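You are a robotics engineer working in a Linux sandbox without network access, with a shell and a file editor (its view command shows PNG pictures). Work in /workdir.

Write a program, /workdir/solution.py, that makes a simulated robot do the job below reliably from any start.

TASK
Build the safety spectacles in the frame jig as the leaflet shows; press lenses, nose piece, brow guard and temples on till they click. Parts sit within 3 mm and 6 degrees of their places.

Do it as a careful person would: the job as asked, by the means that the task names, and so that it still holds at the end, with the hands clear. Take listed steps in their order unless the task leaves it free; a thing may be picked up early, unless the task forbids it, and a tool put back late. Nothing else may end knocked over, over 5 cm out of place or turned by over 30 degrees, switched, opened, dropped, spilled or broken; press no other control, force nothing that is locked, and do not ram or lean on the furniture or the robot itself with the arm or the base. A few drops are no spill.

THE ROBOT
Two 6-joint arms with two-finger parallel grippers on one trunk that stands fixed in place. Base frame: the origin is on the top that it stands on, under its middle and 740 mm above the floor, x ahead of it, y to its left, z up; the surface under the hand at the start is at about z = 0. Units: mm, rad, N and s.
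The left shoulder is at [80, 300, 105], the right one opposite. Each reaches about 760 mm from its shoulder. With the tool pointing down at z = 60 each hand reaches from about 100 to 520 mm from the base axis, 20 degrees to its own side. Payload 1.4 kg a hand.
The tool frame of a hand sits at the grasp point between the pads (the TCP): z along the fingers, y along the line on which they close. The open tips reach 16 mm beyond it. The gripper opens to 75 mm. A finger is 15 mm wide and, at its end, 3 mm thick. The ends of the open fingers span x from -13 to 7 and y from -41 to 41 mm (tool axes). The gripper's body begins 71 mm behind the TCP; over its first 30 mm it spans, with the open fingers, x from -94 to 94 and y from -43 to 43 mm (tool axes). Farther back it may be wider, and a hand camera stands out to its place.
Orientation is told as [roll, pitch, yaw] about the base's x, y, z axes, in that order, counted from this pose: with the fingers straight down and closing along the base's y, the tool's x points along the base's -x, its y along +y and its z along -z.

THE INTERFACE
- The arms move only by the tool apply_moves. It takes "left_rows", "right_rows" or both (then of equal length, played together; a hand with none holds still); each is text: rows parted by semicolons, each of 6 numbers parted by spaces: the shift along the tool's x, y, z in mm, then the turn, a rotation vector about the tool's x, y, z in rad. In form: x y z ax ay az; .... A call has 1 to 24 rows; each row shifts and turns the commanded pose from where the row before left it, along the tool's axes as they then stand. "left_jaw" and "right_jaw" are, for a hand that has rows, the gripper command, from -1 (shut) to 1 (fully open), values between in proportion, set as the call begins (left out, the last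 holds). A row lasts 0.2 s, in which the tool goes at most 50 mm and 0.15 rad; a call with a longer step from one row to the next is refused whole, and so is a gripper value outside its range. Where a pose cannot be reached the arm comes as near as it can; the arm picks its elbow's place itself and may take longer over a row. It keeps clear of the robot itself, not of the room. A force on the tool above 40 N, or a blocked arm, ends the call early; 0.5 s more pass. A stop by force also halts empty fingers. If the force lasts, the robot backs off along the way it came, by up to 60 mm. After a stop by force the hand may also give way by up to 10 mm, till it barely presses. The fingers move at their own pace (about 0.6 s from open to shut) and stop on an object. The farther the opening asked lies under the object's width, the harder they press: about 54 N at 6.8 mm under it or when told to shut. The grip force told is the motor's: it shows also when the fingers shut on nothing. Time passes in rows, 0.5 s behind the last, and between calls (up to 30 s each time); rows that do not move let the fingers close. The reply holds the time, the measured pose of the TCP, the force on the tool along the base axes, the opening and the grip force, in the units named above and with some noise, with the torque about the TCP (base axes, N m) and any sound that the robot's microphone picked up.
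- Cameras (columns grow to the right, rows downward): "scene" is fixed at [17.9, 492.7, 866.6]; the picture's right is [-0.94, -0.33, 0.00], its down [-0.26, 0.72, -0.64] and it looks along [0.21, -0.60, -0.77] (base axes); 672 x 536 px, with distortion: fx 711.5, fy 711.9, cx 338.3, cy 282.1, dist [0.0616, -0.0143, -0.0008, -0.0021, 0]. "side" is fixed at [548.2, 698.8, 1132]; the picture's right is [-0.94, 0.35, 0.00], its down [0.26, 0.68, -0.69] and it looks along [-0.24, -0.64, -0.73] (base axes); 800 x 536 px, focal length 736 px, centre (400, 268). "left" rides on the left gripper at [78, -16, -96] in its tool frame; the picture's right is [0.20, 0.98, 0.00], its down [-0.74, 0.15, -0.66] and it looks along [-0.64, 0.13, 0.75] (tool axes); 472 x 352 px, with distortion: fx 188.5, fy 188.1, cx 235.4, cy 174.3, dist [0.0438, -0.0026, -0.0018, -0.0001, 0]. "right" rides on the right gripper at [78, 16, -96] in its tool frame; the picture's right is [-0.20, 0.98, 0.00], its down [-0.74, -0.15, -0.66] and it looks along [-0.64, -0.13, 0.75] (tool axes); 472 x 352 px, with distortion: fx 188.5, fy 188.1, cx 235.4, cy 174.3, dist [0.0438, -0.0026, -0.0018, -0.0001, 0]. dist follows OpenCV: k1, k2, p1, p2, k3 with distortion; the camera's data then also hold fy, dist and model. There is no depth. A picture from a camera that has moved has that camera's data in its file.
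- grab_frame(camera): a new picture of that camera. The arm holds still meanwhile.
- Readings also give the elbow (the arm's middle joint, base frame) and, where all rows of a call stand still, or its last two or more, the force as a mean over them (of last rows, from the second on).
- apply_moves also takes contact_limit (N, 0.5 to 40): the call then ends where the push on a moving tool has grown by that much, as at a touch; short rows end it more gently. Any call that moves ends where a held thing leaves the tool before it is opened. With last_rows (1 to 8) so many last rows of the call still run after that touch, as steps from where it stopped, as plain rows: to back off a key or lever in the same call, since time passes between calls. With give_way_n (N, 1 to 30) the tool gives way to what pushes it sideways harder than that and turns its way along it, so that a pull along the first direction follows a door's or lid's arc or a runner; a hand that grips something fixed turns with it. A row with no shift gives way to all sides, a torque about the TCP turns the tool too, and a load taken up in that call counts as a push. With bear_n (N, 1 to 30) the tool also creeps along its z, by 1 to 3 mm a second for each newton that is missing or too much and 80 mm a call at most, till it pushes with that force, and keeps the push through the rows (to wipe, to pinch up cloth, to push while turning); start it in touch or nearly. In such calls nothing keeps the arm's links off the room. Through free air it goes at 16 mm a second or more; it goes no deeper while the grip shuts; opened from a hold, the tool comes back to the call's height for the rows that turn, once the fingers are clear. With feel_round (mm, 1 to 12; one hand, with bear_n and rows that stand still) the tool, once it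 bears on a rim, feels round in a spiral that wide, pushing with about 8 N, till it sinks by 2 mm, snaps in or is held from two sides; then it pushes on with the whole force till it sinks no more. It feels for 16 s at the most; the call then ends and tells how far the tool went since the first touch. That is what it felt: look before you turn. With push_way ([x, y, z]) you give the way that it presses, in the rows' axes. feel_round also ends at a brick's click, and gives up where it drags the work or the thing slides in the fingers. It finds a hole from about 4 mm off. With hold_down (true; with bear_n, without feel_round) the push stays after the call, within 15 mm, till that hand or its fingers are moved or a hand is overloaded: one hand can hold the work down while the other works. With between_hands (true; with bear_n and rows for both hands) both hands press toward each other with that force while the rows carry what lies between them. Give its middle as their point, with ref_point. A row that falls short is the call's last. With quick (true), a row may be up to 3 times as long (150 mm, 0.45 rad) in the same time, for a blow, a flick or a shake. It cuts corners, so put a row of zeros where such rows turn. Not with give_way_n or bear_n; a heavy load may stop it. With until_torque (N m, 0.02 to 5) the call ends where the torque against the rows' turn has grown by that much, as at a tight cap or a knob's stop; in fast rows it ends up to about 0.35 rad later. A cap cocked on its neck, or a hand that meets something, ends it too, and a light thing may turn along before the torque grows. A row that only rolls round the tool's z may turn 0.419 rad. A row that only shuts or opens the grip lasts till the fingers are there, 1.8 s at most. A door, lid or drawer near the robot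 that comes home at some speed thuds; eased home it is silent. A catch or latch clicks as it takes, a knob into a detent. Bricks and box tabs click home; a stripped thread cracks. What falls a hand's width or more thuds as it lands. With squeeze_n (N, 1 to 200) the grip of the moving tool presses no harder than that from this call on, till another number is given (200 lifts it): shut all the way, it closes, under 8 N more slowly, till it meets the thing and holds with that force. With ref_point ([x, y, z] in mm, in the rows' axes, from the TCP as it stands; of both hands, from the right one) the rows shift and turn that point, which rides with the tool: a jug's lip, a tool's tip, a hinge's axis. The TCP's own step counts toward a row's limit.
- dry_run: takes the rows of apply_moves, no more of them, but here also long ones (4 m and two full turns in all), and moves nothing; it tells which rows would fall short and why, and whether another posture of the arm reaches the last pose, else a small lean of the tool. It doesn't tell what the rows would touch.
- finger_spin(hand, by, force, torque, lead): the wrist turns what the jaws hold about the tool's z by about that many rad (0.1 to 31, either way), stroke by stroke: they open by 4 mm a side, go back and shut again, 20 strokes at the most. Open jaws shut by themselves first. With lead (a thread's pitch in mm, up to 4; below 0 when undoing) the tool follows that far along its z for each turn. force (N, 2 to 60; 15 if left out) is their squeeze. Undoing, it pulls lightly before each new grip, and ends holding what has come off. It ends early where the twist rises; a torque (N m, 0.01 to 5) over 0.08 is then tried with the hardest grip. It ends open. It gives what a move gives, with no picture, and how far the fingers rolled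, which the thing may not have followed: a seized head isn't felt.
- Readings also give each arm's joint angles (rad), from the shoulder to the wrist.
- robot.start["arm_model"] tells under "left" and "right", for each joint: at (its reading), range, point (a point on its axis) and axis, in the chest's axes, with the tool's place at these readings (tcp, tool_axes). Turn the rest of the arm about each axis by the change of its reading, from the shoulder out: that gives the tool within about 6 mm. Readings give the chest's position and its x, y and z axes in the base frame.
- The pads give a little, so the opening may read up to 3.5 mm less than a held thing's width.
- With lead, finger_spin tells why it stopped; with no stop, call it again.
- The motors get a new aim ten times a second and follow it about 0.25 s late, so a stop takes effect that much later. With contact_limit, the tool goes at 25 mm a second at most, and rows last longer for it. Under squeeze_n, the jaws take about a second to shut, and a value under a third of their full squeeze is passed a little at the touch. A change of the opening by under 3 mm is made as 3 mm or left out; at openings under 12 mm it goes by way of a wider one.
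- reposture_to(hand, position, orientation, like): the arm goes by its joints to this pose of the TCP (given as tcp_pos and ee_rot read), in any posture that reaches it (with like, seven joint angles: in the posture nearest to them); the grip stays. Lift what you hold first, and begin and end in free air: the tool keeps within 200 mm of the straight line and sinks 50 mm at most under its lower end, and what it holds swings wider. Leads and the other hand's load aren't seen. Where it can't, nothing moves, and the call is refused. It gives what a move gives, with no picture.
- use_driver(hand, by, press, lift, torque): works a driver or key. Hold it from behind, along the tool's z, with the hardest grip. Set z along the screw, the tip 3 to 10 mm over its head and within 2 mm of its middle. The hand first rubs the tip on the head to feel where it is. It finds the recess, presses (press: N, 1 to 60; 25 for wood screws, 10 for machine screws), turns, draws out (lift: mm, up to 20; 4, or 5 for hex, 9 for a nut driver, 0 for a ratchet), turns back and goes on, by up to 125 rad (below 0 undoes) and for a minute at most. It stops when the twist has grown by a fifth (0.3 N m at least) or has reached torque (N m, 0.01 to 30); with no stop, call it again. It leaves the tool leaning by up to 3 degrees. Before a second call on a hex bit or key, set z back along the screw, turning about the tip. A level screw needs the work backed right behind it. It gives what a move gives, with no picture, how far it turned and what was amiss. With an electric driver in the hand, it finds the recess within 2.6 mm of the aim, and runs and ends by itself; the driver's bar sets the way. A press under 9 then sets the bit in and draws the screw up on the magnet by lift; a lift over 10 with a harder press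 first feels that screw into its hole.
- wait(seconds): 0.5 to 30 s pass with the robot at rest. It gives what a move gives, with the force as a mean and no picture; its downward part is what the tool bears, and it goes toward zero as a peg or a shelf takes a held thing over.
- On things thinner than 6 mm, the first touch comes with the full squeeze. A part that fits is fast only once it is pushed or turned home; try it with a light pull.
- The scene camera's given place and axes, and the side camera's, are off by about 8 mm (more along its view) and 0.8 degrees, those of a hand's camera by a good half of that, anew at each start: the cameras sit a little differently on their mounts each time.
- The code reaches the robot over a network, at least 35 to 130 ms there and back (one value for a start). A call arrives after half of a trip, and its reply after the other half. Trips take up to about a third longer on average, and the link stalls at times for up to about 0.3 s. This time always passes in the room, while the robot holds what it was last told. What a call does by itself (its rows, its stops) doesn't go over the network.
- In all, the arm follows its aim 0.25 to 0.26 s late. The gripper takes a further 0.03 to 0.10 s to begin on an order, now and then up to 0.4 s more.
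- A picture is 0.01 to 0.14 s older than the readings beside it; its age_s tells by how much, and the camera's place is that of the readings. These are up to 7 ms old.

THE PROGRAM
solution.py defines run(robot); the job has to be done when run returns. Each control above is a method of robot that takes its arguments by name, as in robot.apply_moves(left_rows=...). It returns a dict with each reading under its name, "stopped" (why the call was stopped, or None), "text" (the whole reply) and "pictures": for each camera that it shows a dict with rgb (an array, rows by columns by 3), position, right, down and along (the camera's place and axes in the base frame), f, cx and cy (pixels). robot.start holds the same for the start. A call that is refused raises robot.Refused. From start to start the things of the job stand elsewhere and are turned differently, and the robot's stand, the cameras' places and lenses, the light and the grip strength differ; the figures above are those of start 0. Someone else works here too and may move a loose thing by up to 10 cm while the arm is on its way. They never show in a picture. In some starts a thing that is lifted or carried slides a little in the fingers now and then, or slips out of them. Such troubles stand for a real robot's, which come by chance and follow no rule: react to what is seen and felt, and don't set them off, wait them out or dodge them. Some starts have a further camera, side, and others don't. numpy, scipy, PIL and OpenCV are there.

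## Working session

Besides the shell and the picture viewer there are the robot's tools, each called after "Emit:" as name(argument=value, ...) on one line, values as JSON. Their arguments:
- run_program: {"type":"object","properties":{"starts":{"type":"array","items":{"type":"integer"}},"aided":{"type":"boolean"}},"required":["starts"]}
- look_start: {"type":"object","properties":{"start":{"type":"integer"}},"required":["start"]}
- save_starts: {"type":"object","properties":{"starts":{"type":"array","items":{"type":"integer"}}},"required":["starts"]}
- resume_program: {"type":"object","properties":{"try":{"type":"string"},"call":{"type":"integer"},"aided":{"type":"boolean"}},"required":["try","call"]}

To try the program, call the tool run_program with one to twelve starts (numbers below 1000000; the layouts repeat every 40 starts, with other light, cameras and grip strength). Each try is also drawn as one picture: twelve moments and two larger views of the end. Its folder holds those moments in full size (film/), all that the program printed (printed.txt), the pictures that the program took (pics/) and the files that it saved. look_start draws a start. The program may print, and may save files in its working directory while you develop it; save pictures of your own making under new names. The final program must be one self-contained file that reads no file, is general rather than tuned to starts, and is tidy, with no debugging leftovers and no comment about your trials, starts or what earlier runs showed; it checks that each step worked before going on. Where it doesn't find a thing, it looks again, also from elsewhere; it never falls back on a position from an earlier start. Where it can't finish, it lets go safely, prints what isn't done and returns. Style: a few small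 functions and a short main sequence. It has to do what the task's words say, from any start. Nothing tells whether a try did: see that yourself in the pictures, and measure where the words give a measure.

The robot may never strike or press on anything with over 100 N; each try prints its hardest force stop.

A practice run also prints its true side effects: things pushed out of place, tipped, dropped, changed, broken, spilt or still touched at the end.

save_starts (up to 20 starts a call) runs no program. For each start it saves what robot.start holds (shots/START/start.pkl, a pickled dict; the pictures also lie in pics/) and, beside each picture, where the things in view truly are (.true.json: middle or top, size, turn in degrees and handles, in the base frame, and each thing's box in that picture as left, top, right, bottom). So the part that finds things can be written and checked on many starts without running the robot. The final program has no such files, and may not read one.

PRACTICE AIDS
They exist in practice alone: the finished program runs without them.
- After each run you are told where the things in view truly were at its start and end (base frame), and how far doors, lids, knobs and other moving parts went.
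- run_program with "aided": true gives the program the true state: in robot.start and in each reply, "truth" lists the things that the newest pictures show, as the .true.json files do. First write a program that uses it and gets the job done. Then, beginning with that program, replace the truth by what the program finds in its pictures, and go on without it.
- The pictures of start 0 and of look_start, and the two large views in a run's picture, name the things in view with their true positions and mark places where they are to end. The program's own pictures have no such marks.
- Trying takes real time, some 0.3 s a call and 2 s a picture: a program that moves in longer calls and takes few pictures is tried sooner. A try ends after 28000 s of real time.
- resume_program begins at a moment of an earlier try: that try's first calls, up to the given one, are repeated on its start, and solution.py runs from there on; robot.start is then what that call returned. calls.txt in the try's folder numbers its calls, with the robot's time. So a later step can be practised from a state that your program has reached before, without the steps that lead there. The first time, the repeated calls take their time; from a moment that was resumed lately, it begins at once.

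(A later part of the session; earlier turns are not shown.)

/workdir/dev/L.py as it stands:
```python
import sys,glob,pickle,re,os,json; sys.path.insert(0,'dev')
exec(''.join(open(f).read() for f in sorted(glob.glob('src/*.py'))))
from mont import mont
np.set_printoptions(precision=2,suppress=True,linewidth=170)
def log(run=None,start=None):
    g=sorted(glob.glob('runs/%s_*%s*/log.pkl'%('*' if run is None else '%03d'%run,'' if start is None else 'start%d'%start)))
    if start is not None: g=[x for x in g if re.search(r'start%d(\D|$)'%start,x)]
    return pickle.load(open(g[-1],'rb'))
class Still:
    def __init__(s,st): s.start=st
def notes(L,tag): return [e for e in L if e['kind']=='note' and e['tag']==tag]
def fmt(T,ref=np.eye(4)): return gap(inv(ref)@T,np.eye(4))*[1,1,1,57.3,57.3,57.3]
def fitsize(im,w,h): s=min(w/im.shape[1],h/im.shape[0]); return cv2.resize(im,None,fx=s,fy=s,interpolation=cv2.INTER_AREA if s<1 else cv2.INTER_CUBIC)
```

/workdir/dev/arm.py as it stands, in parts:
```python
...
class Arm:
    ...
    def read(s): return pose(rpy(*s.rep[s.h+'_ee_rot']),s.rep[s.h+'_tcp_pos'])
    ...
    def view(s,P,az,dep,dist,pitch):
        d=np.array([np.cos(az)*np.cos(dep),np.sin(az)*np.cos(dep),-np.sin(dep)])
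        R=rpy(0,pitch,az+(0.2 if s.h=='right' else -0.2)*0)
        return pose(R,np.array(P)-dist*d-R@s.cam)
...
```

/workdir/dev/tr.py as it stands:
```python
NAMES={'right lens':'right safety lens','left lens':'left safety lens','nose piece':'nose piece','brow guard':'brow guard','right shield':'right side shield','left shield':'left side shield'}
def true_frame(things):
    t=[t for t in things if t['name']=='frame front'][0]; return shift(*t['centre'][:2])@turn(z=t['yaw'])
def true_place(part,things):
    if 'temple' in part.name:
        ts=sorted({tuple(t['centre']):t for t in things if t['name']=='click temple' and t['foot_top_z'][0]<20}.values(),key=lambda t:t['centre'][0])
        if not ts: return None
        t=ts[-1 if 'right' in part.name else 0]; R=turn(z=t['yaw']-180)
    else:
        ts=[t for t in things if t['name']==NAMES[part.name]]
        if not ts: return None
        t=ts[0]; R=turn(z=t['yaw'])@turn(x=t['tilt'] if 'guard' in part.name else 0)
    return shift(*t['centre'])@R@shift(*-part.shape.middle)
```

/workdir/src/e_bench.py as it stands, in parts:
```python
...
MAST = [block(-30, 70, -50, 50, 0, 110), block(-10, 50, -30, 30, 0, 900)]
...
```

```bash
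cd /workdir && cat src/e_bench.py src/f_look.py
```

```text
# ---------------------------------------------------------------- parts

Grip = namedtuple("Grip", "tool width cost")  # the tool's pose in the part's frame, and the part's width there
ACROSS_X, ACROSS_Y, ACROSS_Z = turn(z=90) @ DOWN, DOWN, turn(x=90) @ DOWN
UPRIGHT, UPSIDE_DOWN = [np.eye(4)], [turn(y=180)]
ON_EDGE, ON_SIDE = [turn(x=90), turn(x=-90)], [turn(y=90), turn(y=-90)]


def block(*sides):
    return prism(oblong(*sides[:4]), *sides[4:])


def boxes(solids, place):
    """Each solid's bounding box, as the way into its frame and its half sizes."""
    corners = [np.vstack(solid[0]) for solid in solids]
    return [(inv(place @ shift(*(each.min(0) + each.max(0)) / 2)), np.ptp(each, axis=0) / 2) for each in corners]


def clearance(blocks, centres, radii=0):
    """How far each row of balls stays from the boxes."""
    room = np.full(centres.shape[:-2], np.inf)
    for inward, half in blocks:
        outside = np.abs(carry(inward, centres)) - half
        distance = norm(np.maximum(outside, 0), axis=-1) + np.minimum(outside.max(-1), 0)
        room = np.minimum(room, (distance - radii).min(-1))
    return room


class Part:
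    """A part and its seat in the frame.

    entry is how high over the seat it meets its peg or rim; spots tell where it may be pinched, turns how it may lie,
    and stand is the board that it waits on.
    """

    def __init__(self, name, shape, seat, entry, spots, turns, stand=(), squeeze=200, clicks=True):
        self.name, self.shape, self.seat, self.entry = name, shape, shift(*seat), entry
        self.stand, self.squeeze, self.clicks = stand, squeeze, clicks
        self.rests = [shift(z=-carry(each, shape.points)[:, 2].min()) @ each for each in turns]
        self.place, self.fitted, self.handled = None, False, False
        self.grips = []
        for point, facing, width, cost in spots:
            points = hand_points(width + 3)
            for angle, roll in product(range(0, 360, 10), (0, 180)):
                tool = shift(*point) @ facing @ turn(y=angle) @ turn(z=roll) @ inv(TIPS)
                if clearance(boxes(shape.solids, np.eye(4)), carry(tool, points)) > 0:
                    self.grips.append(Grip(tool, width, cost))

    def middle(self):
        return carry(self.place, self.shape.middle)

    def ways_to_lie(self):
        on_stand = [shift(z=-self.stand[0][0][0][0, 2])] if self.stand else []
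        return on_stand if on_stand and not self.handled else on_stand + self.rests


def lens(name, shape, side):
    spots = [((x * side, 0, 1.5), ACROSS_Y, 35.8, abs(x - 4) / 6) for x in (0, 4)]
    spots += [((x, 0, 2.5), ACROSS_Z, 5, 3) for x in (-14, 14)]
    stand = [block(-46, 46, -42, 150, -20, -12), block(-11, 11, -11, 11, -12, -1)]
    return Part(name, shape, (35 * side, -2.85, 24.2), 2.65, spots, UPRIGHT + UPSIDE_DOWN, stand)


def nose_piece():
    spots = [((0, 1.5, z), ACROSS_X, 12, abs(z - 4) / 3) for z in (4, 6, 8)] + [((0, -2, 6), ACROSS_Z, 12, 2)]
    turns = UPRIGHT + UPSIDE_DOWN + [turn(y=90) @ turn(z=-12), turn(y=-90) @ turn(z=12), turn(x=-90)]
    return Part("nose piece", NOSE, (0, 6.8, 26.85), 6.15, spots, turns, squeeze=12)


def brow_guard():
    spots = [((x, 0, 5), ACROSS_Y, 8, abs(abs(x) - 17) / 10) for x in (-42, -22, -17, 17, 22, 42)]
    spots += [((x, y, 6.2), ACROSS_Z, 12.5, 1) for x in (-8, 8) for y in (-2, 2)]
    return Part("brow guard", GUARD, (0, 21, 26.85), 5.15, spots, UPRIGHT + UPSIDE_DOWN + ON_EDGE)


PEG = [block(-46, 46, -40, 40, -8, 0), block(-1.3, 1.3, -3, 3, 0, 12)]


def shield(name, shape, side):
    spots = [((5 * side, y, z), ACROSS_X, 1.6, cost) for y, z, cost in ((-2, 26, 0), (-8, 18, 1), (-20, 10, 2))]
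    return Part(name, shape, (69 * side, 15, 37.5), 18, spots, UPRIGHT + ON_SIDE, PEG, clicks=False)


def temple(name, side):
    spots = [((0, 0, z), facing, width, cost + abs(z - 45) / 20) for z in (30, 45, 60)
             for facing, width, cost in ((ACROSS_X, 4.2, 0), (ACROSS_Y, 12.3 - z / 12.4, 3))]
    return Part(name, TEMPLE, (69 * side, 15, 44.3), 11.2, spots, ON_SIDE, PEG)


def all_parts():
    """The parts in the leaflet's order."""
    return [lens("right lens", RIGHT_LENS, 1), lens("left lens", LEFT_LENS, -1), nose_piece(), brow_guard(),
            shield("right shield", RIGHT_SHIELD, 1), shield("left shield", LEFT_SHIELD, -1),
            temple("right temple", 1), temple("left temple", -1)]


# ---------------------------------------------------------------- the bench

# Fixed things around the frame, in its axes.
HINGE = [block(64.5, 73.7, 6.2, 25, 26, 37.5), block(67.7, 70.3, 12.1, 17.9, 37, 55.5), block(28, 32, 19, 23, 26, 32)]
JIG = [block(-88, 88, -39, 39, 0, 8), block(-78, 78, -29, 29, 8, 25), block(-1.6, 1.6, 4, 9.6, 26, 33)]
ROOM = [block(-2000, 2000, -2000, 2000, -100, 0), block(-2000, 2000, 390, 500, 0, 900),
        block(-900, -330, -150, 400, 0, 45), block(-900, -330, 185, 400, 0, 280)]
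LEAFLET = boxes([block(-260, 260, -2, 330, -200, 0)], shift(y=186) @ turn(x=54))
UNSEEN = [block(105, 600, -200, 200, 0, 135), block(-600, -105, -200, 200, 0, 135)]
MAST = [block(-30, 70, -50, 50, 0, 110), block(-10, 50, -30, 30, 0, 900)]


def between_bodies(body, other):
    """How far each pose of one arm's balls stays from the other arm's."""
    (centres, radii), ((fixed,), sizes) = body, other
    big = sizes > 10
    balls = norm(centres[:, :, None] - fixed[big], axis=3) - sizes[big]
    points = cKDTree(fixed[~big]).query(centres, distance_upper_bound=120)[0] - 3
    return (np.minimum(balls.min(2), points) - radii).min(1)


class Bench:
    """The two arms and what is known of the things around them."""

    def __init__(self, robot):
        self.robot, self.right, self.left = robot, Arm(robot, "right"), Arm(robot, "left")
        self.parts = all_parts()
        self.frame = None
        self.unseen = UNSEEN  # where tall things may stand that are not yet found
        self.stands = {}
        self.dice = np.random.default_rng(0)

    def other(self, arm):
        return self.left if arm is self.right else self.right

    def blocks(self, without=None):
        if self.frame is None:
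            return boxes(MAST + [block(0, 900, -900, 900, -100, 135), block(520, 900, -900, 900, 0, 280)], np.eye(4))
        blocks = boxes(JIG + ROOM + HINGE + mirrored(HINGE) + self.unseen, self.frame) + boxes(MAST, np.eye(4))
        blocks += [(inward @ inv(self.frame), half) for inward, half in LEAFLET] + sum(self.stands.values(), [])
        for part in self.parts:
            if part.place is not None and part is not without:
                blocks += boxes(part.shape.solids, part.place)
        return blocks

    def room(self, arm, angles, opening, without=None, other=None):
        """How far the arm stays from the things, from itself and from the other arm, for rows of joint angles."""
        centres, radii = arm.body(angles, opening)
        own = (norm(centres[:, 15:, None] - centres[:, None, :6], axis=3).min(2) - radii[15:]).min(1) - LINK_RADIUS
        other = other or self.other(arm).body(self.other(arm).angles(), self.other(arm).opening())
        return np.min([clearance(self.blocks(without), centres[:, 3:], radii[3:]), own - 6,
                       between_bodies((centres, radii), other)], 0)

    def route(self, arm, goal, opening):
        """Joint angles at the corners of a clear way to the goal."""
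        start = arm.angles()
        ends = self.room(arm, [start, goal], opening) - 1
        for trial in range(400):
            size = min(trial / 80, 1)
            lift = self.dice.uniform([-0.2, -1, -0.7, -0.7, 0, 0], [0.2, 0, 0.7, 0.7, 0, 0]) * size
            lead = self.dice.uniform(0, 1, 6) ** 2 * size * (goal - start)
            bends = np.clip([start + lift + lead * (trial % 2), goal + lift - lead * (trial % 3 == 0)],
                            *(arm.limits.T + arm.bias + [[0.03], [-0.03]]))
            corners = [start, *bends, goal] if trial else [start, goal]
            way = np.vstack([arm.between(a, b, 12) for a, b in zip(corners, corners[1:])])
            tips = arm.chain([start, goal, *way])[0][:, :3, 3]
            need = np.minimum((ends[:, None] + 0.3 * norm(tips[2:] - tips[:2, None], axis=2)).min(0), 16)
            if all((self.room(arm, way[k::4], opening) >= need[k::4]).all() for k in (2, 0, 1, 3) if k < len(way)):
                return corners
        raise Trouble(f"no clear way for the {arm.side} arm")

    def travel(self, arm, goal):
        corners, rows = self.route(arm, goal, arm.opening()), []
        for start, end in zip(corners, corners[1:]):
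            past = end + DRAG * np.clip((end - start) / 0.02, -1, 1)
            rows += arm.between(start, past, 32) + [past]
        arm.play(rows)

    def park(self, arm):
        """Takes an arm out of the other's way and out of the cameras' view."""
        outward = np.sign(arm.pivots[0, 1]) * 0.5
        goal = np.array([outward, 0.1, 1.2, 0.8, np.pi / 2, 0])
        if np.abs(goal - arm.angles()).max() > 0.1:
            self.travel(arm, goal)


# ---------------------------------------------------------------- looking

def hidden(bench, view, without=None):
    """What the robot and the fitted parts cover in a view."""
    things = [(part.shape.solids, part.place) for part in bench.parts if part.fitted and part is not without]
    things += [(MAST, np.eye(4))] * (view.camera[2, 3] > 600)
    balls = []
    for arm in (bench.right, bench.left):
        things.append((finger_solids(arm.opening()) + palm_solids(arm.opening()), arm.tool()))
        things += [(arm.load.shape.solids, arm.tool() @ arm.held)] if arm.load and arm.load is not without else []
        (centres,), radii = arm.body(arm.angles(), 0)
        balls += zip(carry(inv(view.camera), centres[:21]), radii)
    mask = view.mask(things)
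    for centre, radius in balls:
        if centre[2] > 3 * radius:
            size = FINE * view.focal[0] * radius / centre[2]
            cv2.circle(mask, view.spots(centre[None])[0].astype(int), int(size), 1, -1)
    return mask


def viewpoints(bench, arm, point, distance, toward=(0, 0, -1), spread=0.35):
    """Clear joint angles from which the hand's camera sees a point over the fingers, in about the direction toward."""
    ray = np.array([-0.3, -0.06 * np.sign(arm.eye[1, 3]), 0.95])
    back = inv(pose(Rotation.align_vectors([ray], [(0, 0, 1)])[0].as_matrix(), arm.eye[:3, 3] + distance * ray))
    along = pose(Rotation.align_vectors([toward], [(0, 0.01, 1)])[0].as_matrix(), point)
    leans = sorted(bench.dice.normal(0, spread, (300, 2)), key=norm)
    angles, room = arm.solve([along @ twist(turn(z=bench.dice.uniform(0, 360)), np.r_[0, 0, 0, lean, 0]) @ back
                              for lean in leans])
    angles = angles[room > 0.08][:80]
    return angles[bench.room(arm, angles, arm.opening()) > 15] if len(angles) else angles


def look_at(bench, arm, point, distance, toward=(0, 0, -1), spread=0.35):
    """A view of a point from about so far."""
    for wider in (1, 1.15, 1.3, 1.6):
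        options = viewpoints(bench, arm, point, distance * wider, toward, spread * wider ** 2)
        if len(options):
            best = np.argmin(norm(options - arm.angles(), axis=1) + np.arange(len(options)) / 8)
            bench.travel(arm, options[best])
            return arm.look()
    raise Trouble("no clear place to look from")


def find_eye(arm):
    """Learns where the camera truly sits from its picture of the open fingers."""
    view, opening = arm.look(), arm.opening()
    view.camera = arm.eye
    sight = view, view.mask([(palm_solids(opening), np.eye(4))])
    fit = best_fit(Shape(finger_solids(opening), GREY), [sight], np.eye(4), trust(6, 0.3), 5)
    print("eye", arm.side, fmt(fit.place), round(fit.quality, 2))  #D
    arm.eye = inv(fit.place) @ arm.eye if fit.quality > 0.7 else arm.eye
    return fit.quality > 0.7


def fixed_views(bench):
    """Views from the fixed cameras, set right by the frame once that is found."""
    for camera in sorted(set(bench.robot.start["pictures"]) - {"left", "right"}):
        picture = bench.robot.grab_frame(camera=camera)["pictures"][camera]
        view = View(picture, camera_pose(picture))
        if bench.frame is not None:
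            fit = best_fit(FRAME, [(view, hidden(bench, view))], bench.frame, trust(15, 0.8), 15)
            view.camera = bench.frame @ inv(fit.place) @ view.camera if fit.quality > 0.7 else view.camera
        yield view


def overviews(bench):
    """Views of the bench: from the fixed cameras, then from the right hand at one place after another."""
    yield from fixed_views(bench)
    for reach, bearing in product((260, 400, 170), (25, -15, 55, 5, -45, 40)):
        point = np.r_[bench.right.pivots[0, :2], 0] + carry(turn(z=bearing), (reach, 0, 0))
        try:
            yield look_at(bench, bench.right, point, 250)
        except Trouble:
            continue


def spot_frame(bench, view):
    fits = spot(view, hidden(bench, view), FRAME, UPRIGHT, lambda point: 100 < point[0] < 480 and abs(point[1]) < 500)
    return fits[0].place if fits and fits[0].quality > 0.6 and fits[0].misfit < 0.12 else None


def find_frame(bench):
    for view in overviews(bench):
        place = spot_frame(bench, view)
        if place is not None:
            bench.frame = shift(*place[:2, 3]) @ turn(z=np.degrees(np.arctan2(place[1, 0], place[0, 0])))
            return
    raise Trouble("the frame is not to be seen")


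def calibrate(bench, arm, count, distance):
    """Learns the errors of an arm's joint readings from views of the frame; the right arm also fixes its place."""
    seen, used, first = [], [arm.angles()], bench.frame
    scales = np.r_[[0.04] * 6, 2, 2, 2, [20, 20, 0.05] if arm is bench.right else [0.1, 0.1, 0.001]]

    def adopt(values):
        offset = (arm.home - arm.tool(arm.zero + values[:6]))[:3, 3] + values[6:9]
        arm.correct(values[:6], offset)
        bench.frame = twist(first, np.r_[values[9:11], 0, 0, 0, values[11]])

    def misses(shares):
        adopt(shares * scales)
        cameras = arm.chain([readings + arm.bias for readings, _ in seen])[0] @ arm.eye
        steps = gap(cameras @ np.array([local for _, local in seen]) @ shift(z=25), bench.frame @ shift(z=25))
        return np.r_[(steps * [1, 1, 1, 150, 100, 150]).ravel(), shares]

    for attempt in range(count + 8):
        options = viewpoints(bench, arm, carry(bench.frame, (0, 0, 25)), distance + 10 * attempt % 70, spread=0.45)
        if len(options):
            novelty = norm((options[:, None] - used) * [3, 2, 2, 2, 2, 1], axis=2).min(1)
            used.append(options[np.argmax(novelty) if seen else 0])
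            bench.travel(arm, used[-1])
            view = arm.look()
            guess = bench.frame if len(seen) > 1 else spot_frame(bench, view)
            fit = best_fit(FRAME, [(view, hidden(bench, view))], bench.frame if guess is None else guess, trust(15, 5), 6)
            print("cal", fmt(fit.place, bench.frame), round(fit.quality, 2), fit.count)  #D
            if fit.quality > 0.7 and fit.count > 150:
                seen.append((view.readings, inv(view.camera) @ fit.place))
                result = least_squares(misses, np.zeros(12), loss="soft_l1").x
                adopt(result * scales)
        if len(seen) == count:
            print("bias", arm.side, arm.bias * 1e3, arm.offset, fmt(bench.frame), np.std(misses(result)[:-12].reshape(-1, 6), 0))  #D
            return
    raise Trouble("the frame is not to be seen from the hand")


def spot_part(bench, part, view, shunned=()):
    """Fits of a part to what a view shows on the bench, away from its twin and from shunned points."""
    twins = [other.middle() for other in bench.parts
             if other is not part and other.place is not None and other.shape.paint is part.shape.paint]

    def allowed(point):
        x, y, _ = carry(inv(bench.frame), point)
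        return -340 < x < 430 and -290 < y < 205 and all(norm((point - other)[:2]) > 25 for other in [*twins, *shunned])

    cover = hidden(bench, view, part)
    if part.shape.paint in (BLACK, NAVY_AND_ORANGE):
        cover |= view.mask([(FRAME.solids, bench.frame)])
    return [fit for fit in spot(view, cover, part.shape, part.ways_to_lie(), allowed)
            if fit.quality > 0.45 and fit.misfit < 0.13]


def search(bench, parts, shunned=()):
    """Finds roughly where parts are."""
    for view in overviews(bench):
        for part in parts:
            fits = spot_part(bench, part, view, shunned) if part.place is None else []
            if fits:
                part.place = fits[0].place
                print("found", part.name, part.middle(), round(fits[0].quality, 2), round(fits[0].misfit, 3))  #D
        if all(part.place is not None for part in parts):
            return
    raise Trouble("not to be seen: " + ", ".join(part.name for part in parts if part.place is None))


def refit(bench, view, part, place, mm, degrees):
    """The fit of a part, known within so many mm and degrees, to a view."""
    sights = [(view, hidden(bench, view, part))]
    fit = best_fit(part.shape, sights, place @ shift(*part.shape.middle) @ shift(*-part.shape.middle), trust(mm, degrees), 2.5)
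    print("  refit", bench.robot.n, part.name, fmt(fit.place, place), round(fit.quality, 2), fit.count)  #D
    snap(bench, [view], part, fit.place)  #D
    return fit


def locate(bench, part):
    """Finds from close by just how a part lies; where it is not, searches again."""
    shunned = []
    for _ in range(6):
        if part.place is None:
            search(bench, [part], shunned)
        point = part.middle()
        tall = part.shape is TEMPLE or not part.clicks
        side = part.place[:3, 0] * np.sign(part.place[1, 0]) if tall else np.zeros(3)
        view = look_at(bench, bench.right, point, 150, (0, 0, -1) - 0.7 * side)
        fits = [fit for fit in spot_part(bench, part, view)
                if norm(carry(fit.place, part.shape.middle) - point) < (40 if part.stand else 150)]
        print("locate", part.name, [(round(f.quality, 2), round(f.misfit, 3), f.count) for f in fits])  #D
        if fits:
            fit = refit(bench, view, part, fits[0].place, [5, 5, 3], 2 if part.stand else 10)
            if fit.quality > 0.55:
                part.place = fit.place
                if part.stand and not part.handled:
                    bench.stands[part] = boxes(part.stand, part.place)
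                return
        shunned, part.place = shunned + [point] * (len(shunned) > 0 or not fits), None
    raise Trouble(f"the {part.name} is not to be seen from close by")


def sight_frame(bench, view):
    """Notes where the frame is by a view; the joints' play makes it seem to move a little."""
    fit = best_fit(FRAME, [(view, hidden(bench, view))], bench.frame, trust([3, 3, 1], 0.5), 2)
    print("  frame", bench.robot.n, fmt(fit.place), round(fit.quality, 2), fit.count)  #D
    if fit.quality < 0.5:
        raise Trouble("the frame is not as expected")
    bench.frame = fit.place
    for part in bench.parts:
        part.place = bench.frame @ part.seat if part.fitted else part.place


MEETING = shift(270, -60, 150) @ turn(y=-25, z=10) @ DOWN


def inspect(bench, part):
    """Learns from both hands' cameras just how the part sits in the right hand."""
    right, left = bench.right, bench.left
    bench.travel(right, right.solve(MEETING)[0][0])
    for _ in range(3):
        tool, opening = right.tool(), right.opening()
        side = look_at(bench, left, carry(tool, (0, 0, 15)), 165, (0.1, -1, 0.15), 0.12)
        cover = [(finger_solids(left.opening()) + palm_solids(left.opening()), side.tool), (palm_solids(opening), tool)]
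        hand = best_fit(Shape(finger_solids(opening), GREY), [(side, side.mask(cover))], tool, trust(5, 1), 6)
        side.camera = tool @ inv(hand.place) @ side.camera
        views = [side, right.look()]
        fit = best_fit(part.shape, [(view, hidden(bench, view, part)) for view in views], tool @ right.held, trust(4, 8), 3)
        print("  inspect", bench.robot.n, "hand", fmt(hand.place, tool), round(hand.quality, 2), "part", fmt(fit.place, tool @ right.held), round(fit.quality, 2), fit.count)  #D
        snap(bench, views, part, fit.place)  #D
        if hand.quality > 0.6 and fit.quality > 0.5:
            right.held = inv(tool) @ fit.place
            bench.park(left)
            return
    bench.park(left)
    raise Trouble(f"the {part.name} is not as expected in the hand")
```

```bash
cd /workdir && cat src/g_job.py dev/harness.py dev/build.py dev/fake.py
```

```text
# ---------------------------------------------------------------- taking parts

def usable(bench, arm, part, place, grips, lift, slack):
    """The cost of each grip in which the arm can hold the part at a place and lift it; inf where it can't."""
    costs = np.full(len(grips), np.inf)
    tools = place @ np.array([grip.tool for grip in grips])
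    steep = np.flatnonzero(tools[:, 2, 2] < -0.3)
    if len(steep):
        (low, room), (high, high_room) = arm.solve(tools[steep]), arm.solve(shift(z=lift) @ tools[steep])
        for k, start, end, spare in zip(steep, low, high, np.minimum(room, high_room)):
            clear = spare > 0.05 and bench.room(arm, np.linspace(start, end, 3), grips[k].width + slack, part).min()
            if clear > 0.5:
                costs[k] = grips[k].cost + np.degrees(np.arccos(-tools[k, 2, 2])) / 12 + 0.1 / spare + 2 / clear
    return costs


def seat_costs(bench, part):
    place = bench.frame @ part.seat @ shift(z=min(part.entry, 2))
    return usable(bench, bench.right, part, place, part.grips, part.entry + 14, 4)


def table_costs(bench, part, place, grips):
    return usable(bench, bench.right, part, place, grips, 25, 10)


def close_on(arm, part, place, grip):
    arm.jaws(0, part.squeeze)
    print("  closed", arm.robot.n, arm.side, arm.opening(), "miss", fmt(arm.tool(), place @ grip.tool))  #D
    if not 0.4 * grip.width < arm.opening() < grip.width + 3:
        arm.jaws(grip.width + 14)
        arm.glide(arm.tool() @ shift(z=-25))
        raise Trouble(f"the fingers missed the {part.name}")
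    held = inv(arm.tool()) @ place
    off = gap(held @ grip.tool @ TIPS, TIPS)
    arm.load, arm.held = part, TIPS @ twist(np.eye(4), -off * [0, 1, 0, 1, 0, 1]) @ inv(TIPS) @ held


def pick(bench, part, grip):
    """Takes a part up from where it lies."""
    arm = bench.right
    goal = arm.solve(part.place @ grip.tool)[0][0]
    opening = next((grip.width + slack for slack in (36, 26, 18)
                    if bench.room(arm, [goal], grip.width + slack, part)[0] > 1), grip.width + 10)
    arm.jaws(opening)
    for height in (25, 9):
        tips = part.place @ grip.tool @ TIPS
        hover = arm.landing(arm.solve(part.place @ grip.tool)[0][0], TIPS, tips[2, 3] + height)
        if height > 20:
            bench.travel(arm, hover)
        else:
            arm.glide(arm.tool(hover))
        fit = refit(bench, arm.look(), part, part.place, [3, 3, 1.5], [1, 1, 3] if part.stand else 3)
        if fit.quality < 0.5 or apart(fit.place, part.place)[0] > 10:
            arm.rise(20)
            raise Trouble(f"the {part.name} is not where it was")
        part.place = fit.place
    tips = part.place @ grip.tool @ TIPS
    arm.line_up(TIPS, tips, 0.7)
    arm.land(TIPS, tips[2, 3])
    for _ in range(4):
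        rest = arm.landing(arm.angles(), TIPS, tips[2, 3]) - arm.angles()
        if abs(rest[1]) > 0.0025:
            arm.nudge(SHOULDER * rest)
    place, part.place, part.handled = part.place, None, True
    close_on(arm, part, place, grip)
    arm.rise(25)


def let_go(arm, slack=12):
    arm.jaws(arm.opening() + slack)
    arm.load = arm.held = None


def put_down(bench, part, place):
    arm = bench.right
    bench.travel(arm, arm.solve(shift(z=22) @ place @ inv(arm.held))[0][0])
    arm.glide(place @ inv(arm.held), 4)
    part.place = arm.tool() @ arm.held
    let_go(arm)
    arm.rise(25)


def free_places(bench, part, rests):
    """Poses of the part on free table, in easy reach of the right hand."""
    base, blocks = np.r_[bench.right.pivots[0, :2], 0], bench.blocks(part)
    for _ in range(150):
        point = base + carry(turn(z=bench.dice.uniform(-40, 70)), (bench.dice.uniform(210, 380), 0, 0))
        if clearance([box for box in blocks if box[1][:2].min() < 1000], point[None] + (0, 0, 5)) > 30 + norm(part.shape.high):
            yield shift(*point) @ turn(z=bench.dice.uniform(0, 360)) @ rests[bench.dice.integers(len(rests))]


def turn_on_table(bench, part, costs, wanted):
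    """Sets the part down again so that a wanted grip gets at it. Tells whether there is such a way."""
    grips = [grip for grip, cost in zip(part.grips, costs) if cost < np.inf]
    plans = []
    for place in free_places(bench, part, part.rests[:1]):
        first = table_costs(bench, part, shift(z=1) @ place, grips) + costs[costs < np.inf]
        if first.min() < np.inf:
            plans.append((first.min() + 2 * table_costs(bench, part, place, wanted).min(), grips[first.argmin()], place))
            if sum(plan[0] < np.inf for plan in plans) > 5:
                break
    cost, grip, place = min(plans, key=lambda plan: plan[0], default=(np.inf, None, None))
    if cost < np.inf:
        pick(bench, part, grip)
        put_down(bench, part, place)
    return cost < np.inf


def passes(bench, part, giver, held, width, grips):
    """Ways to hand the part over, as the giver's joint angles and the taker's grip, the easiest first."""
    taker, dice = bench.other(giver), bench.dice
    choices = dice.integers(len(grips), size=6000)
    places = np.array([pose(axes, MEETING[:3, 3] + dice.uniform([-30, -20, -30], [50, 80, 30]))
                       for axes in Rotation.random(len(choices), random_state=dice).as_matrix()])
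    tools = places @ inv(held), places @ np.array([grips[k].tool for k in choices])
    natural = [arm.solve(arm.home @ shift(z=-80))[0] is not None and
               tool[:, :3, 2] @ np.r_[(MEETING[:3, 3] - arm.pivots[0])[:2] / 500, -0.7] > 0.45
               for arm, tool in zip((giver, taker), tools)]
    keep = np.flatnonzero(natural[0] & natural[1])
    if not len(keep):
        return
    (giving, a), (taking, b) = giver.solve(tools[0][keep]), taker.solve(tools[1][keep])
    waiting, c = taker.solve(tools[1][keep] @ shift(z=-35))
    spare = np.min([a, b, c], 0)
    costs = np.array([grips[k].cost for k in choices[keep]]) + 0.3 / np.maximum(spare, 1e-3)
    for k in [k for k in np.argsort(costs) if spare[k] > 0.15]:
        grip = grips[choices[keep[k]]]
        bare = [(each[..., :21 + len(hand_points(0)), :] if each.ndim > 1 else each[:21 + len(hand_points(0))])
                for each in giver.body(giving[k], width + 12)]
        if (bench.room(taker, [taking[k], waiting[k]], grip.width + 24, part, bare).min() > 6
                and bench.room(giver, [giving[k]], width, part, taker.body(waiting[k], 0))[0] > 6):
            yield giving[k], grip


def hand_over(bench, part, giver, angles, grip):
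    taker = bench.other(giver)
    bench.travel(giver, angles)
    taker.jaws(grip.width + 24)
    place = giver.tool() @ giver.held
    bench.travel(taker, taker.solve(place @ grip.tool @ shift(z=-35))[0][0])
    for back, mm in ((14, 6), (0, 3)):
        fit = refit(bench, taker.look(), part, place, mm, mm)
        if fit.quality < 0.5:
            raise Trouble(f"the {part.name} is not as expected in the hand")
        place = fit.place
        taker.glide(place @ grip.tool @ shift(z=-back), 5)
    close_on(taker, part, place, grip)
    let_go(giver)
    giver.glide(giver.tool() @ shift(z=-35))


def turn_in_the_air(bench, part, costs, wanted):
    """Passes the part to the left hand and takes it back in a wanted grip."""
    right, left = bench.right, bench.left
    for k in np.argsort(costs)[:min(6, np.isfinite(costs).sum())]:
        first = part.grips[k]
        for (_, second), _ in zip(passes(bench, part, right, inv(first.tool), first.width, part.grips), range(8)):
            if next(passes(bench, part, left, inv(second.tool), second.width, wanted), None):
                pick(bench, part, first)
                for giver, grips in ((right, [second]), (left, wanted)):
                    plan = next(passes(bench, part, giver, giver.held, giver.opening(), grips), None)
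                    if plan is None:
                        raise Trouble(f"no way to pass the {part.name} from hand to hand")
                    hand_over(bench, part, giver, *plan)
                return
    raise Trouble(f"no way to turn the {part.name}")


def fetch(bench, part):
    """Gets the part into the right hand in a grip that suits its seat."""
    at_seat = seat_costs(bench, part)
    wanted = [grip._replace(cost=cost) for grip, cost in zip(part.grips, at_seat) if cost < at_seat.min() + 2]
    for _ in range(4):
        locate(bench, part)
        here = table_costs(bench, part, part.place, part.grips)
        print(part.name, "grips", np.isfinite(here).sum(), np.isfinite(at_seat).sum(), "best", (here / 2 + at_seat).min(), at_seat.min())  #D
        if not np.isfinite(here).any() or not wanted:
            raise Trouble(f"no way to grip the {part.name}")
        if np.isfinite(here + at_seat).any():
            return pick(bench, part, part.grips[np.argmin(here / 2 + at_seat)])
        if part.shape is not NOSE or not turn_on_table(bench, part, here, wanted):
            return turn_in_the_air(bench, part, here, wanted)
    raise Trouble(f"the {part.name} would not lie right")


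# ---------------------------------------------------------------- fitting parts

def height(bench, part):
    """How far the held part is over its seat."""
    return (inv(bench.frame @ part.seat) @ bench.right.tool() @ bench.right.held)[2, 3]


def sight(bench, part):
    """Looks where the frame is, and that the part has not slid in the fingers."""
    arm = bench.right
    view = arm.look()
    sight_frame(bench, view)
    snap(bench, [view], part, view.tool @ arm.held)  #D
    print("   off", fmt(arm.tool() @ arm.held, bench.frame @ part.seat))  #D


def engage(bench, part):
    """Lowers the held part onto its peg or into its rim."""
    arm = bench.right
    seat = bench.frame @ part.seat
    bench.travel(arm, arm.solve(seat @ shift(z=part.entry + 15) @ inv(arm.held))[0][0])
    sight(bench, part)
    for x, y in ((0, 0), (0, 0), (0, 1.2), (0, -1.2), (1.2, 0), (-1.2, 0)):
        seat = bench.frame @ part.seat
        goal = arm.solve(seat @ shift(z=part.entry) @ inv(arm.held), arm.angles())[0][0]
        arm.glide(arm.tool(arm.landing(goal, arm.held, seat[2, 3] + part.entry + 6)), 4)
        for _ in range(3):
            before = bench.frame @ part.seat
            arm.line_up(arm.held, before @ shift(x, y, part.entry), 0.25)
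            sight(bench, part)
            if norm((bench.frame @ part.seat - before)[:2, 3]) < 0.4:
                break
        level = (bench.frame @ part.seat)[2, 3] + part.entry
        arm.land(arm.held, level - 3)
        state(bench, part, "landed")  #D
        arm.land(arm.held, level - 6)
        state(bench, part, "landed")  #D
        if height(bench, part) < part.entry - 2.5 or part.entry < 3:
            return
        sight(bench, part)  #D
        arm.rise(8)
    raise Trouble(f"the {part.name} does not find its seat")


def press(bench, part, rider):
    """Presses harder and harder till the part clicks. Tells whether it did."""
    arm, heard = bench.right, bench.right.snaps
    for force in (6, 12, 17, 22, 27, 32):
        arm.push(rider, force)
        state(bench, part, force, rider)  #D
        if arm.snaps > heard:
            break
    arm.play([arm.angles()] * 3)
    return arm.snaps > heard


def press_with_tips(bench, part, point):
    arm = bench.right
    arm.rise(part.shape.high[2] + 8)
    arm.jaws(0)
    sight_frame(bench, arm.look())
    goal = bench.frame @ part.seat @ shift(*point)
    goal[:3, :3] = arm.tool()[:3, :3]
    arm.glide(shift(z=5) @ goal @ inv(TIPS), 5)
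    arm.line_up(TIPS, goal, 1)
    arm.land(TIPS, goal[2, 3] - 2)
    return press(bench, part, TIPS)


def fit(bench, part):
    """Puts the held part on its seat and presses it home."""
    arm, heard = bench.right, bench.right.snaps
    engage(bench, part)
    if part.entry > 8:
        arm.glide(bench.frame @ part.seat @ shift(z=-3) @ inv(arm.held), 2.5)
        state(bench, part, "down")  #D
    if part.clicks and part.entry > 3 and arm.snaps == heard:
        arm.jaws(0)
        press(bench, part, arm.held)
    sight(bench, part)  #D
    let_go(arm, 8)
    part.place, part.fitted = bench.frame @ part.seat, True
    if part.clicks and arm.snaps == heard and part.shape is not TEMPLE:
        press_with_tips(bench, part, (0, 0, 5 if part.entry < 3 else 13))
    arm.rise(part.entry + 20)
    print("FITTED", part.name, arm.snaps - heard)  #D


# ---------------------------------------------------------------- the job

def prepare(bench):
    """Clears the hands, learns the cameras' and joints' errors, and finds the frame and the parts."""
    right, left = bench.right, bench.left
    for arm in (right, left):
        arm.glide(shift(z=50) @ arm.tool() @ turn(y=-12), 30)
        for _ in range(4):
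            if find_eye(arm):
                break
            arm.glide(shift(x=-30, z=10) @ arm.tool() @ turn(y=-8, z=20), 30)
    bench.park(left)
    find_frame(bench)
    calibrate(bench, right, 7, 175)
    bench.park(right)
    search(bench, bench.parts[6:] + bench.parts[:6])
    bench.unseen = []
    for part in bench.parts[6:]:
        locate(bench, part)
    bench.park(right)
    calibrate(bench, left, 3, 230)
    bench.park(left)


def run(robot):
    bench = Bench(robot)
    prepare(bench)
    for part in bench.parts:
        for _ in range(3):
            try:
                if not bench.right.load:
                    fetch(bench, part)
                inspect(bench, part)
                fit(bench, part)
                break
            except Trouble as trouble:
                print("TROUBLE", robot.n, trouble)
    bench.park(bench.right)
import pickle, time, traceback
np.set_printoptions(precision=2,suppress=True,linewidth=170)
LOG=[]
class Rec:
    def __init__(s,robot): s._r=robot; s.start=robot.start; s.Refused=robot.Refused; s.truth={}; s.n=0; s.see(robot.start)
    def see(s,rep):
        for t in rep.get('truth') or []: s.truth[t['name']+(str(round(t['centre'][0]/30)) if t['name'] in('click temple',) else '')]=t
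    def __getattr__(s,k):
        def call(**kw):
            rep=getattr(s._r,k)(**kw); s.see(rep); s.n+=1; s.last=rep
            LOG.append(dict(kind=k,n=s.n,kw=kw,rep=rep)); return rep
        return call
def note(tag,**kw): LOG.append(dict(kind='note',tag=tag,**kw))
def fmt(T,ref=np.eye(4)): return gap(inv(ref)@T,np.eye(4))*[1,1,1,57.3,57.3,57.3]
def snap(b,views,part,place,tag=''):
    note('snap',views=[dict(camera=v.camera,rgb=v.rgb.clip(0,255).astype(np.uint8),f=v.focal[0],fy=v.focal[1],cx=v.centre[0],cy=v.centre[1],dist=v.lens) for v in views],n=b.robot.n,part=part and part.name,place=place,frame=b.frame,
         hands=[(a.opening(),a.tool()) for a in (b.right,b.left)],label=tag)
def state(b,part,tag,rider=None):
    R=b.right; rider=R.held if rider is None else rider; print('    ',tag,b.robot.n,fmt(R.tool()@rider,b.frame@part.seat)[:3 if rider is TIPS else 6],'F',R.reply['right_wrist_force'],'w',R.opening())
_run=globals().get('run')
def run(robot):
    r=Rec(robot); LOG.append(dict(kind='start',rep=robot.start)); t=time.process_time()
    try: globals().get('main',_run)(r)
    except Exception: print(traceback.format_exc()[-1500:])
    finally: pickle.dump(LOG,open('log.pkl','wb')); print('cpu %.0f s, %d pics'%(time.process_time()-t,sum(e['kind']=='grab_frame' for e in LOG)))
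import sys,glob,re
src=''.join(open(f).read() for f in sorted(glob.glob('src/*.py')))
if sys.argv[1:]==['final']:
    src='\n'.join(l for l in src.split('\n') if not l.endswith('#D'))
else:
    src+='\n'+open('dev/harness.py').read()+''.join(open(f'dev/{a}.py').read() for a in sys.argv[1:])
open('solution.py','w').write(src)
"""Kinematic stand-in with flat-shaded pictures, to catch bugs: python dev/fake.py START"""
from L import *
import runpy
exec(open('dev/tr.py').read())
COL={'lens':(45,45,48),'nose':(190,160,20),'guard':(215,90,25),'shield':(100,125,160),'temple':(25,35,80)}
class Fake:
    class Refused(Exception): pass
    def __init__(s,n):
        s.st=pickle.load(open(f'shots/{n}/start.pkl','rb')); s.things=[t for f in sorted(glob.glob(f'shots/{n}/pics/*.true.json')) for t in json.load(open(f))['things']]
        s.arms={h:Arm(Still(s.st),h) for h in('left','right')}; s.T={h:a.reading() for h,a in s.arms.items()}; s.q={h:a.angles() for h,a in s.arms.items()}; s.w={h:75. for h in s.T}; s.C=dict(s.T)
        if not any(t['name']=='frame front' for t in s.things):
            h=[t for t in s.things if 'hinge' in t['name']][0]; s.things.append(dict(name='frame front',centre=[h['pivot'][0]-15,h['pivot'][1]+(69 if 'right' in h['name'] else -69),28],yaw=-90))
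        s.F=true_frame(s.things); s.parts=all_parts(); s.hold={}; s.t=0; s.sound=''
        for p in s.parts: p.place=true_place(p,s.things)
        if s.parts[1].place is None: s.parts[1].place=s.parts[0].place@shift(y=-70)
        for k,y in((5,-65),(7,70),(6,135)): s.parts[k].place=s.parts[4].place@shift(y=y)
        s.stand={p.name:p.place for p in s.parts}
        s.start=dict(s.st); s.start.update(s.reply()); s.start['pictures']={c:s.pic(c) for c in s.st['pictures']}
    def reply(s):
        r=dict(stopped=None,text=s.sound,time_s=s.t,truth=s.things,pictures={})
        if s.sound: r['heard']=s.sound
        s.sound=''
        for h,T in s.T.items():
            q=s.q[h]; r.update({h+'_tcp_pos':T[:3,3].copy(),h+'_ee_rot':Rotation.from_matrix((T@DOWN)[:3,:3]).as_euler('xyz'),h+'_joint angles':np.r_[q[:2],0,q[2:]],h+'_gripper_width':s.w[h],h+'_gripper_force':0,h+'_wrist_force':[0,0,0],h+'_mean force':[0,0,0]})
        return r
    def pic(s,c):
        p=dict(s.st['pictures'][c]); C=s.T[c]@s.arms[c].mount if c in s.T else camera_pose(p); p['dist']=[0]*5
        p.update(position=C[:3,3],right=C[:3,0],down=C[:3,1],along=C[:3,2]); v=View(p,C); im=np.full(v.rgb.shape,(190,190,185),np.float32)
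        items=[(FRAME.solids+HINGE+mirrored(HINGE),s.F,(25,35,80),1e9)]+[(q.shape.solids,q.place,[v for k,v in COL.items() if k in q.name][0],norm(carry(q.place,q.shape.middle)-C[:3,3])) for q in s.parts]
        items+=[(finger_solids(s.w[h])+palm_solids(s.w[h]),s.T[h],(35,35,35),-(h==c)) for h in s.T]
        for so,pl,col,_ in sorted(items,key=lambda i:-i[3]):
            m=cv2.resize(np.roll(v.mask([(so,pl)]),(2,2),(0,1)).astype(np.float32),tuple(v.size),interpolation=cv2.INTER_AREA)[...,None]; im=im*(1-m)+m*col
        p['rgb']=cv2.GaussianBlur(im,(0,0),.6).astype(np.uint8); return p
    def grab_frame(s,camera): return dict(pictures={camera:s.pic(camera)},text='',stopped=None)
    def wait(s,seconds): return s.reply()
    def apply_moves(s,**k):
        for h in s.T:
            if h+'_rows' not in k: continue
            if h+'_jaw' in k:
                w=(k[h+'_jaw']+1)*37.5; got=None
                for p in s.parts:
                    P=carry(inv(s.T[h])@p.place,p.shape.points); P=P[(P[:,2]<16)&(P[:,2]>-20)&(P[:,0]<8)&(P[:,0]>-5-.86*(16-P[:,2]))&(abs(P[:,1])<s.w[h]/2+1)]
                    if len(P) and np.ptp(P[:,1])>w and not p.fitted: got=p; w=np.ptp(P[:,1])
                s.w[h]=w; old=s.hold.pop(h,(None,))[0]
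                if got: s.hold[h]=got,inv(s.T[h])@got.place
                elif old and not any(x[0] is old for x in s.hold.values()):
                    for seat in [old.seat]+([shift(x=-2*old.seat[0,3])@old.seat] if 'temple' in old.name else []):
                        if apart(old.place,s.F@seat)[0]<6: old.place=s.F@seat; old.fitted=True
            rows=[np.array(r.split(),float) for r in k[h+'_rows'].split(';')]; assert len(rows)<=24
            for r in rows:
                assert norm(r[:3])<=50 and norm(r[3:])<=.15; s.C[h]=s.C[h]@twist(np.eye(4),r); s.t+=.2; old=s.q[h],s.T[h]
                q,room=s.arms[h].solve(s.C[h],s.q[h]); s.q[h]=np.clip(s.q[h],q[0]-DRAG,q[0]+DRAG); s.T[h]=s.arms[h].tool(s.q[h])
                low=carry(s.T[h],(1.4,0,16)); hp=s.hold.get(h)
                if hp and (s.T[h]@hp[1])[2,3]<hp[0].seat[2,3] and apart(s.T[h]@hp[1],s.F@hp[0].seat)[0]<15 or not hp and s.w[h]<1 and low[2]<29:
                    s.q[h],s.T[h]=old
                    if q[0][1]-s.q[h][1]>.06: s.sound='snap'
                if room[0]<-.005 and room[0]>-1 and (np.minimum(q[0]-s.arms[h].limits[:,0],s.arms[h].limits[:,1]-q[0])<0).any(): print('FAKE: out of reach',h,q,room)
            if h in s.hold: s.hold[h][0].place=s.T[h]@s.hold[h][1]
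        s.t+=.5; return s.reply()
if __name__=='__main__':
    g=runpy.run_path('solution.py')
    for n in sys.argv[1:]:
        os.chdir('/workdir'); r=Fake(int(n)); os.chdir('/tmp'); print('== start',n); g['run'](r); print('time',r.t)
```

```bash
cd /workdir && python - <<'E'
s=open('src/f_look.py').read()
s=s.replace("things += [(MAST, np.eye(4))] * (view.camera[2, 3] > 600)","things += [(MAST, np.eye(4))] if view.camera[2, 3] > 600 else []")
open('src/f_look.py','w').write(s)
E
python dev/build.py && time python dev/fake.py 1 2>&1 | grep -v "^cal\|^     \|^  frame\|^   off" | tail -70
```

```text
locate nose piece [(np.float64(1.0), np.float64(0.025), np.int64(124)), (np.float64(1.0), np.float64(0.025), np.int64(124)), (np.float64(1.0), np.float64(0.033), np.int64(124)), (np.float64(1.0), np.float64(0.035), np.int64(124))]
  refit 139 nose piece [-0.03 -0.01  0.03 -0.1   0.2   0.01] 0.99 122
nose piece grips 4 4 best inf 1.9443809279241053
TROUBLE 139 no way to turn the nose piece
   heard 140 snap
locate nose piece [(np.float64(1.0), np.float64(0.025), np.int64(124)), (np.float64(1.0), np.float64(0.025), np.int64(124)), (np.float64(1.0), np.float64(0.033), np.int64(124)), (np.float64(1.0), np.float64(0.035), np.int64(124))]
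  refit 141 nose piece [-0.03 -0.01  0.03 -0.1   0.2   0.01] 0.99 122
nose piece grips 4 4 best inf 1.9443809279241053
TROUBLE 141 no way to turn the nose piece
   heard 142 snap
locate nose piece [(np.float64(1.0), np.float64(0.021), np.int64(124)), (np.float64(1.0), np.float64(0.023), np.int64(124)), (np.float64(1.0), np.float64(0.057), np.int64(123)), (np.float64(1.0), np.float64(0.059), np.int64(123))]
  refit 143 nose piece [ 0.    0.01 -0.05  0.08 -0.1   0.01] 1.0 123
nose piece grips 4 4 best inf 1.9443809279241053
TROUBLE 143 no way to turn the nose piece
locate brow guard [(np.float64(1.0), np.float64(0.021), np.int64(248)), (np.float64(1.0), np.float64(0.021), np.int64(248))]
  refit 145 brow guard [ 0.08 -0.    0.   -0.26  0.   -0.36] 1.0 245
brow guard grips 0 75 best inf 0.7074632246277222
TROUBLE 145 no way to grip the brow guard
   heard 146 snap
locate brow guard [(np.float64(1.0), np.float64(0.023), np.int64(178)), (np.float64(1.0), np.float64(0.024), np.int64(178)), (np.float64(1.0), np.float64(0.041), np.int64(178))]
  refit 147 brow guard [-0.04  0.1  -0.01  0.38 -0.01 -0.15] 1.0 180
brow guard grips 0 75 best inf 0.7074632246277222
TROUBLE 147 no way to grip the brow guard
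   heard 148 snap
locate brow guard [(np.float64(1.0), np.float64(0.022), np.int64(178)), (np.float64(1.0), np.float64(0.022), np.int64(178)), (np.float64(1.0), np.float64(0.039), np.int64(178)), (np.float64(1.0), np.float64(0.04), np.int64(178))]
  refit 149 brow guard [-0.08  0.13 -0.01  0.54 -0.03 -0.34] 1.0 177
brow guard grips 0 75 best inf 0.7074632246277222
TROUBLE 149 no way to grip the brow guard
locate right shield [(np.float64(1.0), np.float64(0.015), np.int64(183)), (np.float64(1.0), np.float64(0.029), np.int64(185)), (np.float64(1.0), np.float64(0.041), np.int64(183)), (np.float64(1.0), np.float64(0.052), np.int64(185))]
  refit 151 right shield [ 0.01 -0.   -0.02 -0.02  0.03 -0.01] 1.0 184
right shield grips 7 19 best 3.293553602961355 0.6832085000929132
  refit 155 right shield [ 0.53 -0.72  0.03  0.09  0.22  0.18] 1.0 172
  refit 157 right shield [ 0.08  0.05 -0.02 -0.04  0.03 -0.02] 1.0 172
  closed 159 right 1.702815554887236 miss [-0.36 -0.19  0.14  0.08 -0.14 -0.06]
  inspect 164 hand [ 0.1   3.35  0.63  0.19 -0.3   0.34] 1.0 part [-0.15  0.64 -0.31 -0.22  0.25  0.01] 0.96 288
FITTED right shield 0
locate left shield [(np.float64(1.0), np.float64(0.018), np.int64(161)), (np.float64(1.0), np.float64(0.031), np.int64(160)), (np.float64(1.0), np.float64(0.054), np.int64(160)), (np.float64(1.0), np.float64(0.073), np.int64(160))]
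  refit 177 left shield [ 0.01 -0.01 -0.03 -0.02  0.02 -0.  ] 1.0 160
left shield grips 17 21 best 1.1423712182375914 0.9110708799989713
  refit 180 left shield [ 0.17 -0.43  0.09  0.1   0.04  0.11] 1.0 161
  refit 182 left shield [ 0.11  0.02  0.21  0.06 -0.03  0.03] 1.0 166
  closed 184 right 1.6798626083969639 miss [-0.47 -0.19 -0.   -0.    0.01  0.03]
  inspect 189 hand [ 0.16  2.52  0.44  0.12 -0.16  0.08] 1.0 part [ 0.06  0.71 -0.95  0.09  0.31 -0.13] 0.98 299
FITTED left shield 0
locate right temple [(np.float64(1.0), np.float64(0.013), np.int64(284)), (np.float64(1.0), np.float64(0.013), np.int64(282)), (np.float64(1.0), np.float64(0.018), np.int64(279)), (np.float64(1.0), np.float64(0.019), np.int64(284))]
  refit 203 right temple [-0.01 -0.01  0.01 -0.   -0.01  0.07] 1.0 283
right temple grips 17 19 best 1.3855712296176503 0.8881573031059402
TROUBLE 204 no clear way for the right arm
locate right temple [(np.float64(1.0), np.float64(0.013), np.int64(282)), (np.float64(1.0), np.float64(0.013), np.int64(282)), (np.float64(1.0), np.float64(0.015), np.int64(282)), (np.float64(1.0), np.float64(0.018), np.int64(284))]
  refit 206 right temple [-0.   -0.01  0.02 -0.   -0.01  0.1 ] 1.0 282
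right temple grips 17 19 best 1.3661862426209064 0.8881573031059402
TROUBLE 207 no clear way for the right arm
locate right temple [(np.float64(1.0), np.float64(0.012), np.int64(290)), (np.float64(1.0), np.float64(0.012), np.int64(290)), (np.float64(1.0), np.float64(0.014), np.int64(291)), (np.float64(0.92), np.float64(0.014), np.int64(396))]
  refit 209 right temple [-0.01 -0.    0.03 -0.   -0.   -0.04] 1.0 290
right temple grips 17 19 best 1.3683890417004534 0.8881573031059402
TROUBLE 210 no clear way for the right arm
locate left temple [(np.float64(1.0), np.float64(0.013), np.int64(282)), (np.float64(1.0), np.float64(0.013), np.int64(281)), (np.float64(1.0), np.float64(0.014), np.int64(282)), (np.float64(1.0), np.float64(0.016), np.int64(282))]
  refit 212 left temple [-0.01 -0.    0.03  0.   -0.   -0.05] 1.0 281
left temple grips 17 23 best 2.1474836668227852 1.4009830141607926
TROUBLE 213 no clear way for the right arm
locate left temple [(np.float64(1.0), np.float64(0.013), np.int64(434)), (np.float64(1.0), np.float64(0.014), np.int64(443)), (np.float64(1.0), np.float64(0.014), np.int64(417)), (np.float64(1.0), np.float64(0.017), np.int64(439))]
  refit 215 left temple [-0.05 -0.01  0.13 -0.   -0.05  0.16] 1.0 438
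left temple grips 17 23 best 2.160796499341821 1.4009830141607926
TROUBLE 216 no clear way for the right arm
locate left temple [(np.float64(1.0), np.float64(0.013), np.int64(280)), (np.float64(1.0), np.float64(0.013), np.int64(280)), (np.float64(1.0), np.float64(0.014), np.int64(283)), (np.float64(1.0), np.float64(0.017), np.int64(280))]
  refit 218 left temple [-0.01 -0.01  0.01 -0.   -0.01  0.1 ] 1.0 281
left temple grips 17 23 best 2.159167934276921 1.4009830141607926
TROUBLE 219 no clear way for the right arm
cpu 177 s, 70 pics
time 327.9999999999926
real	3m27.497s
user	2m59.285s
sys	0m0.583s
```

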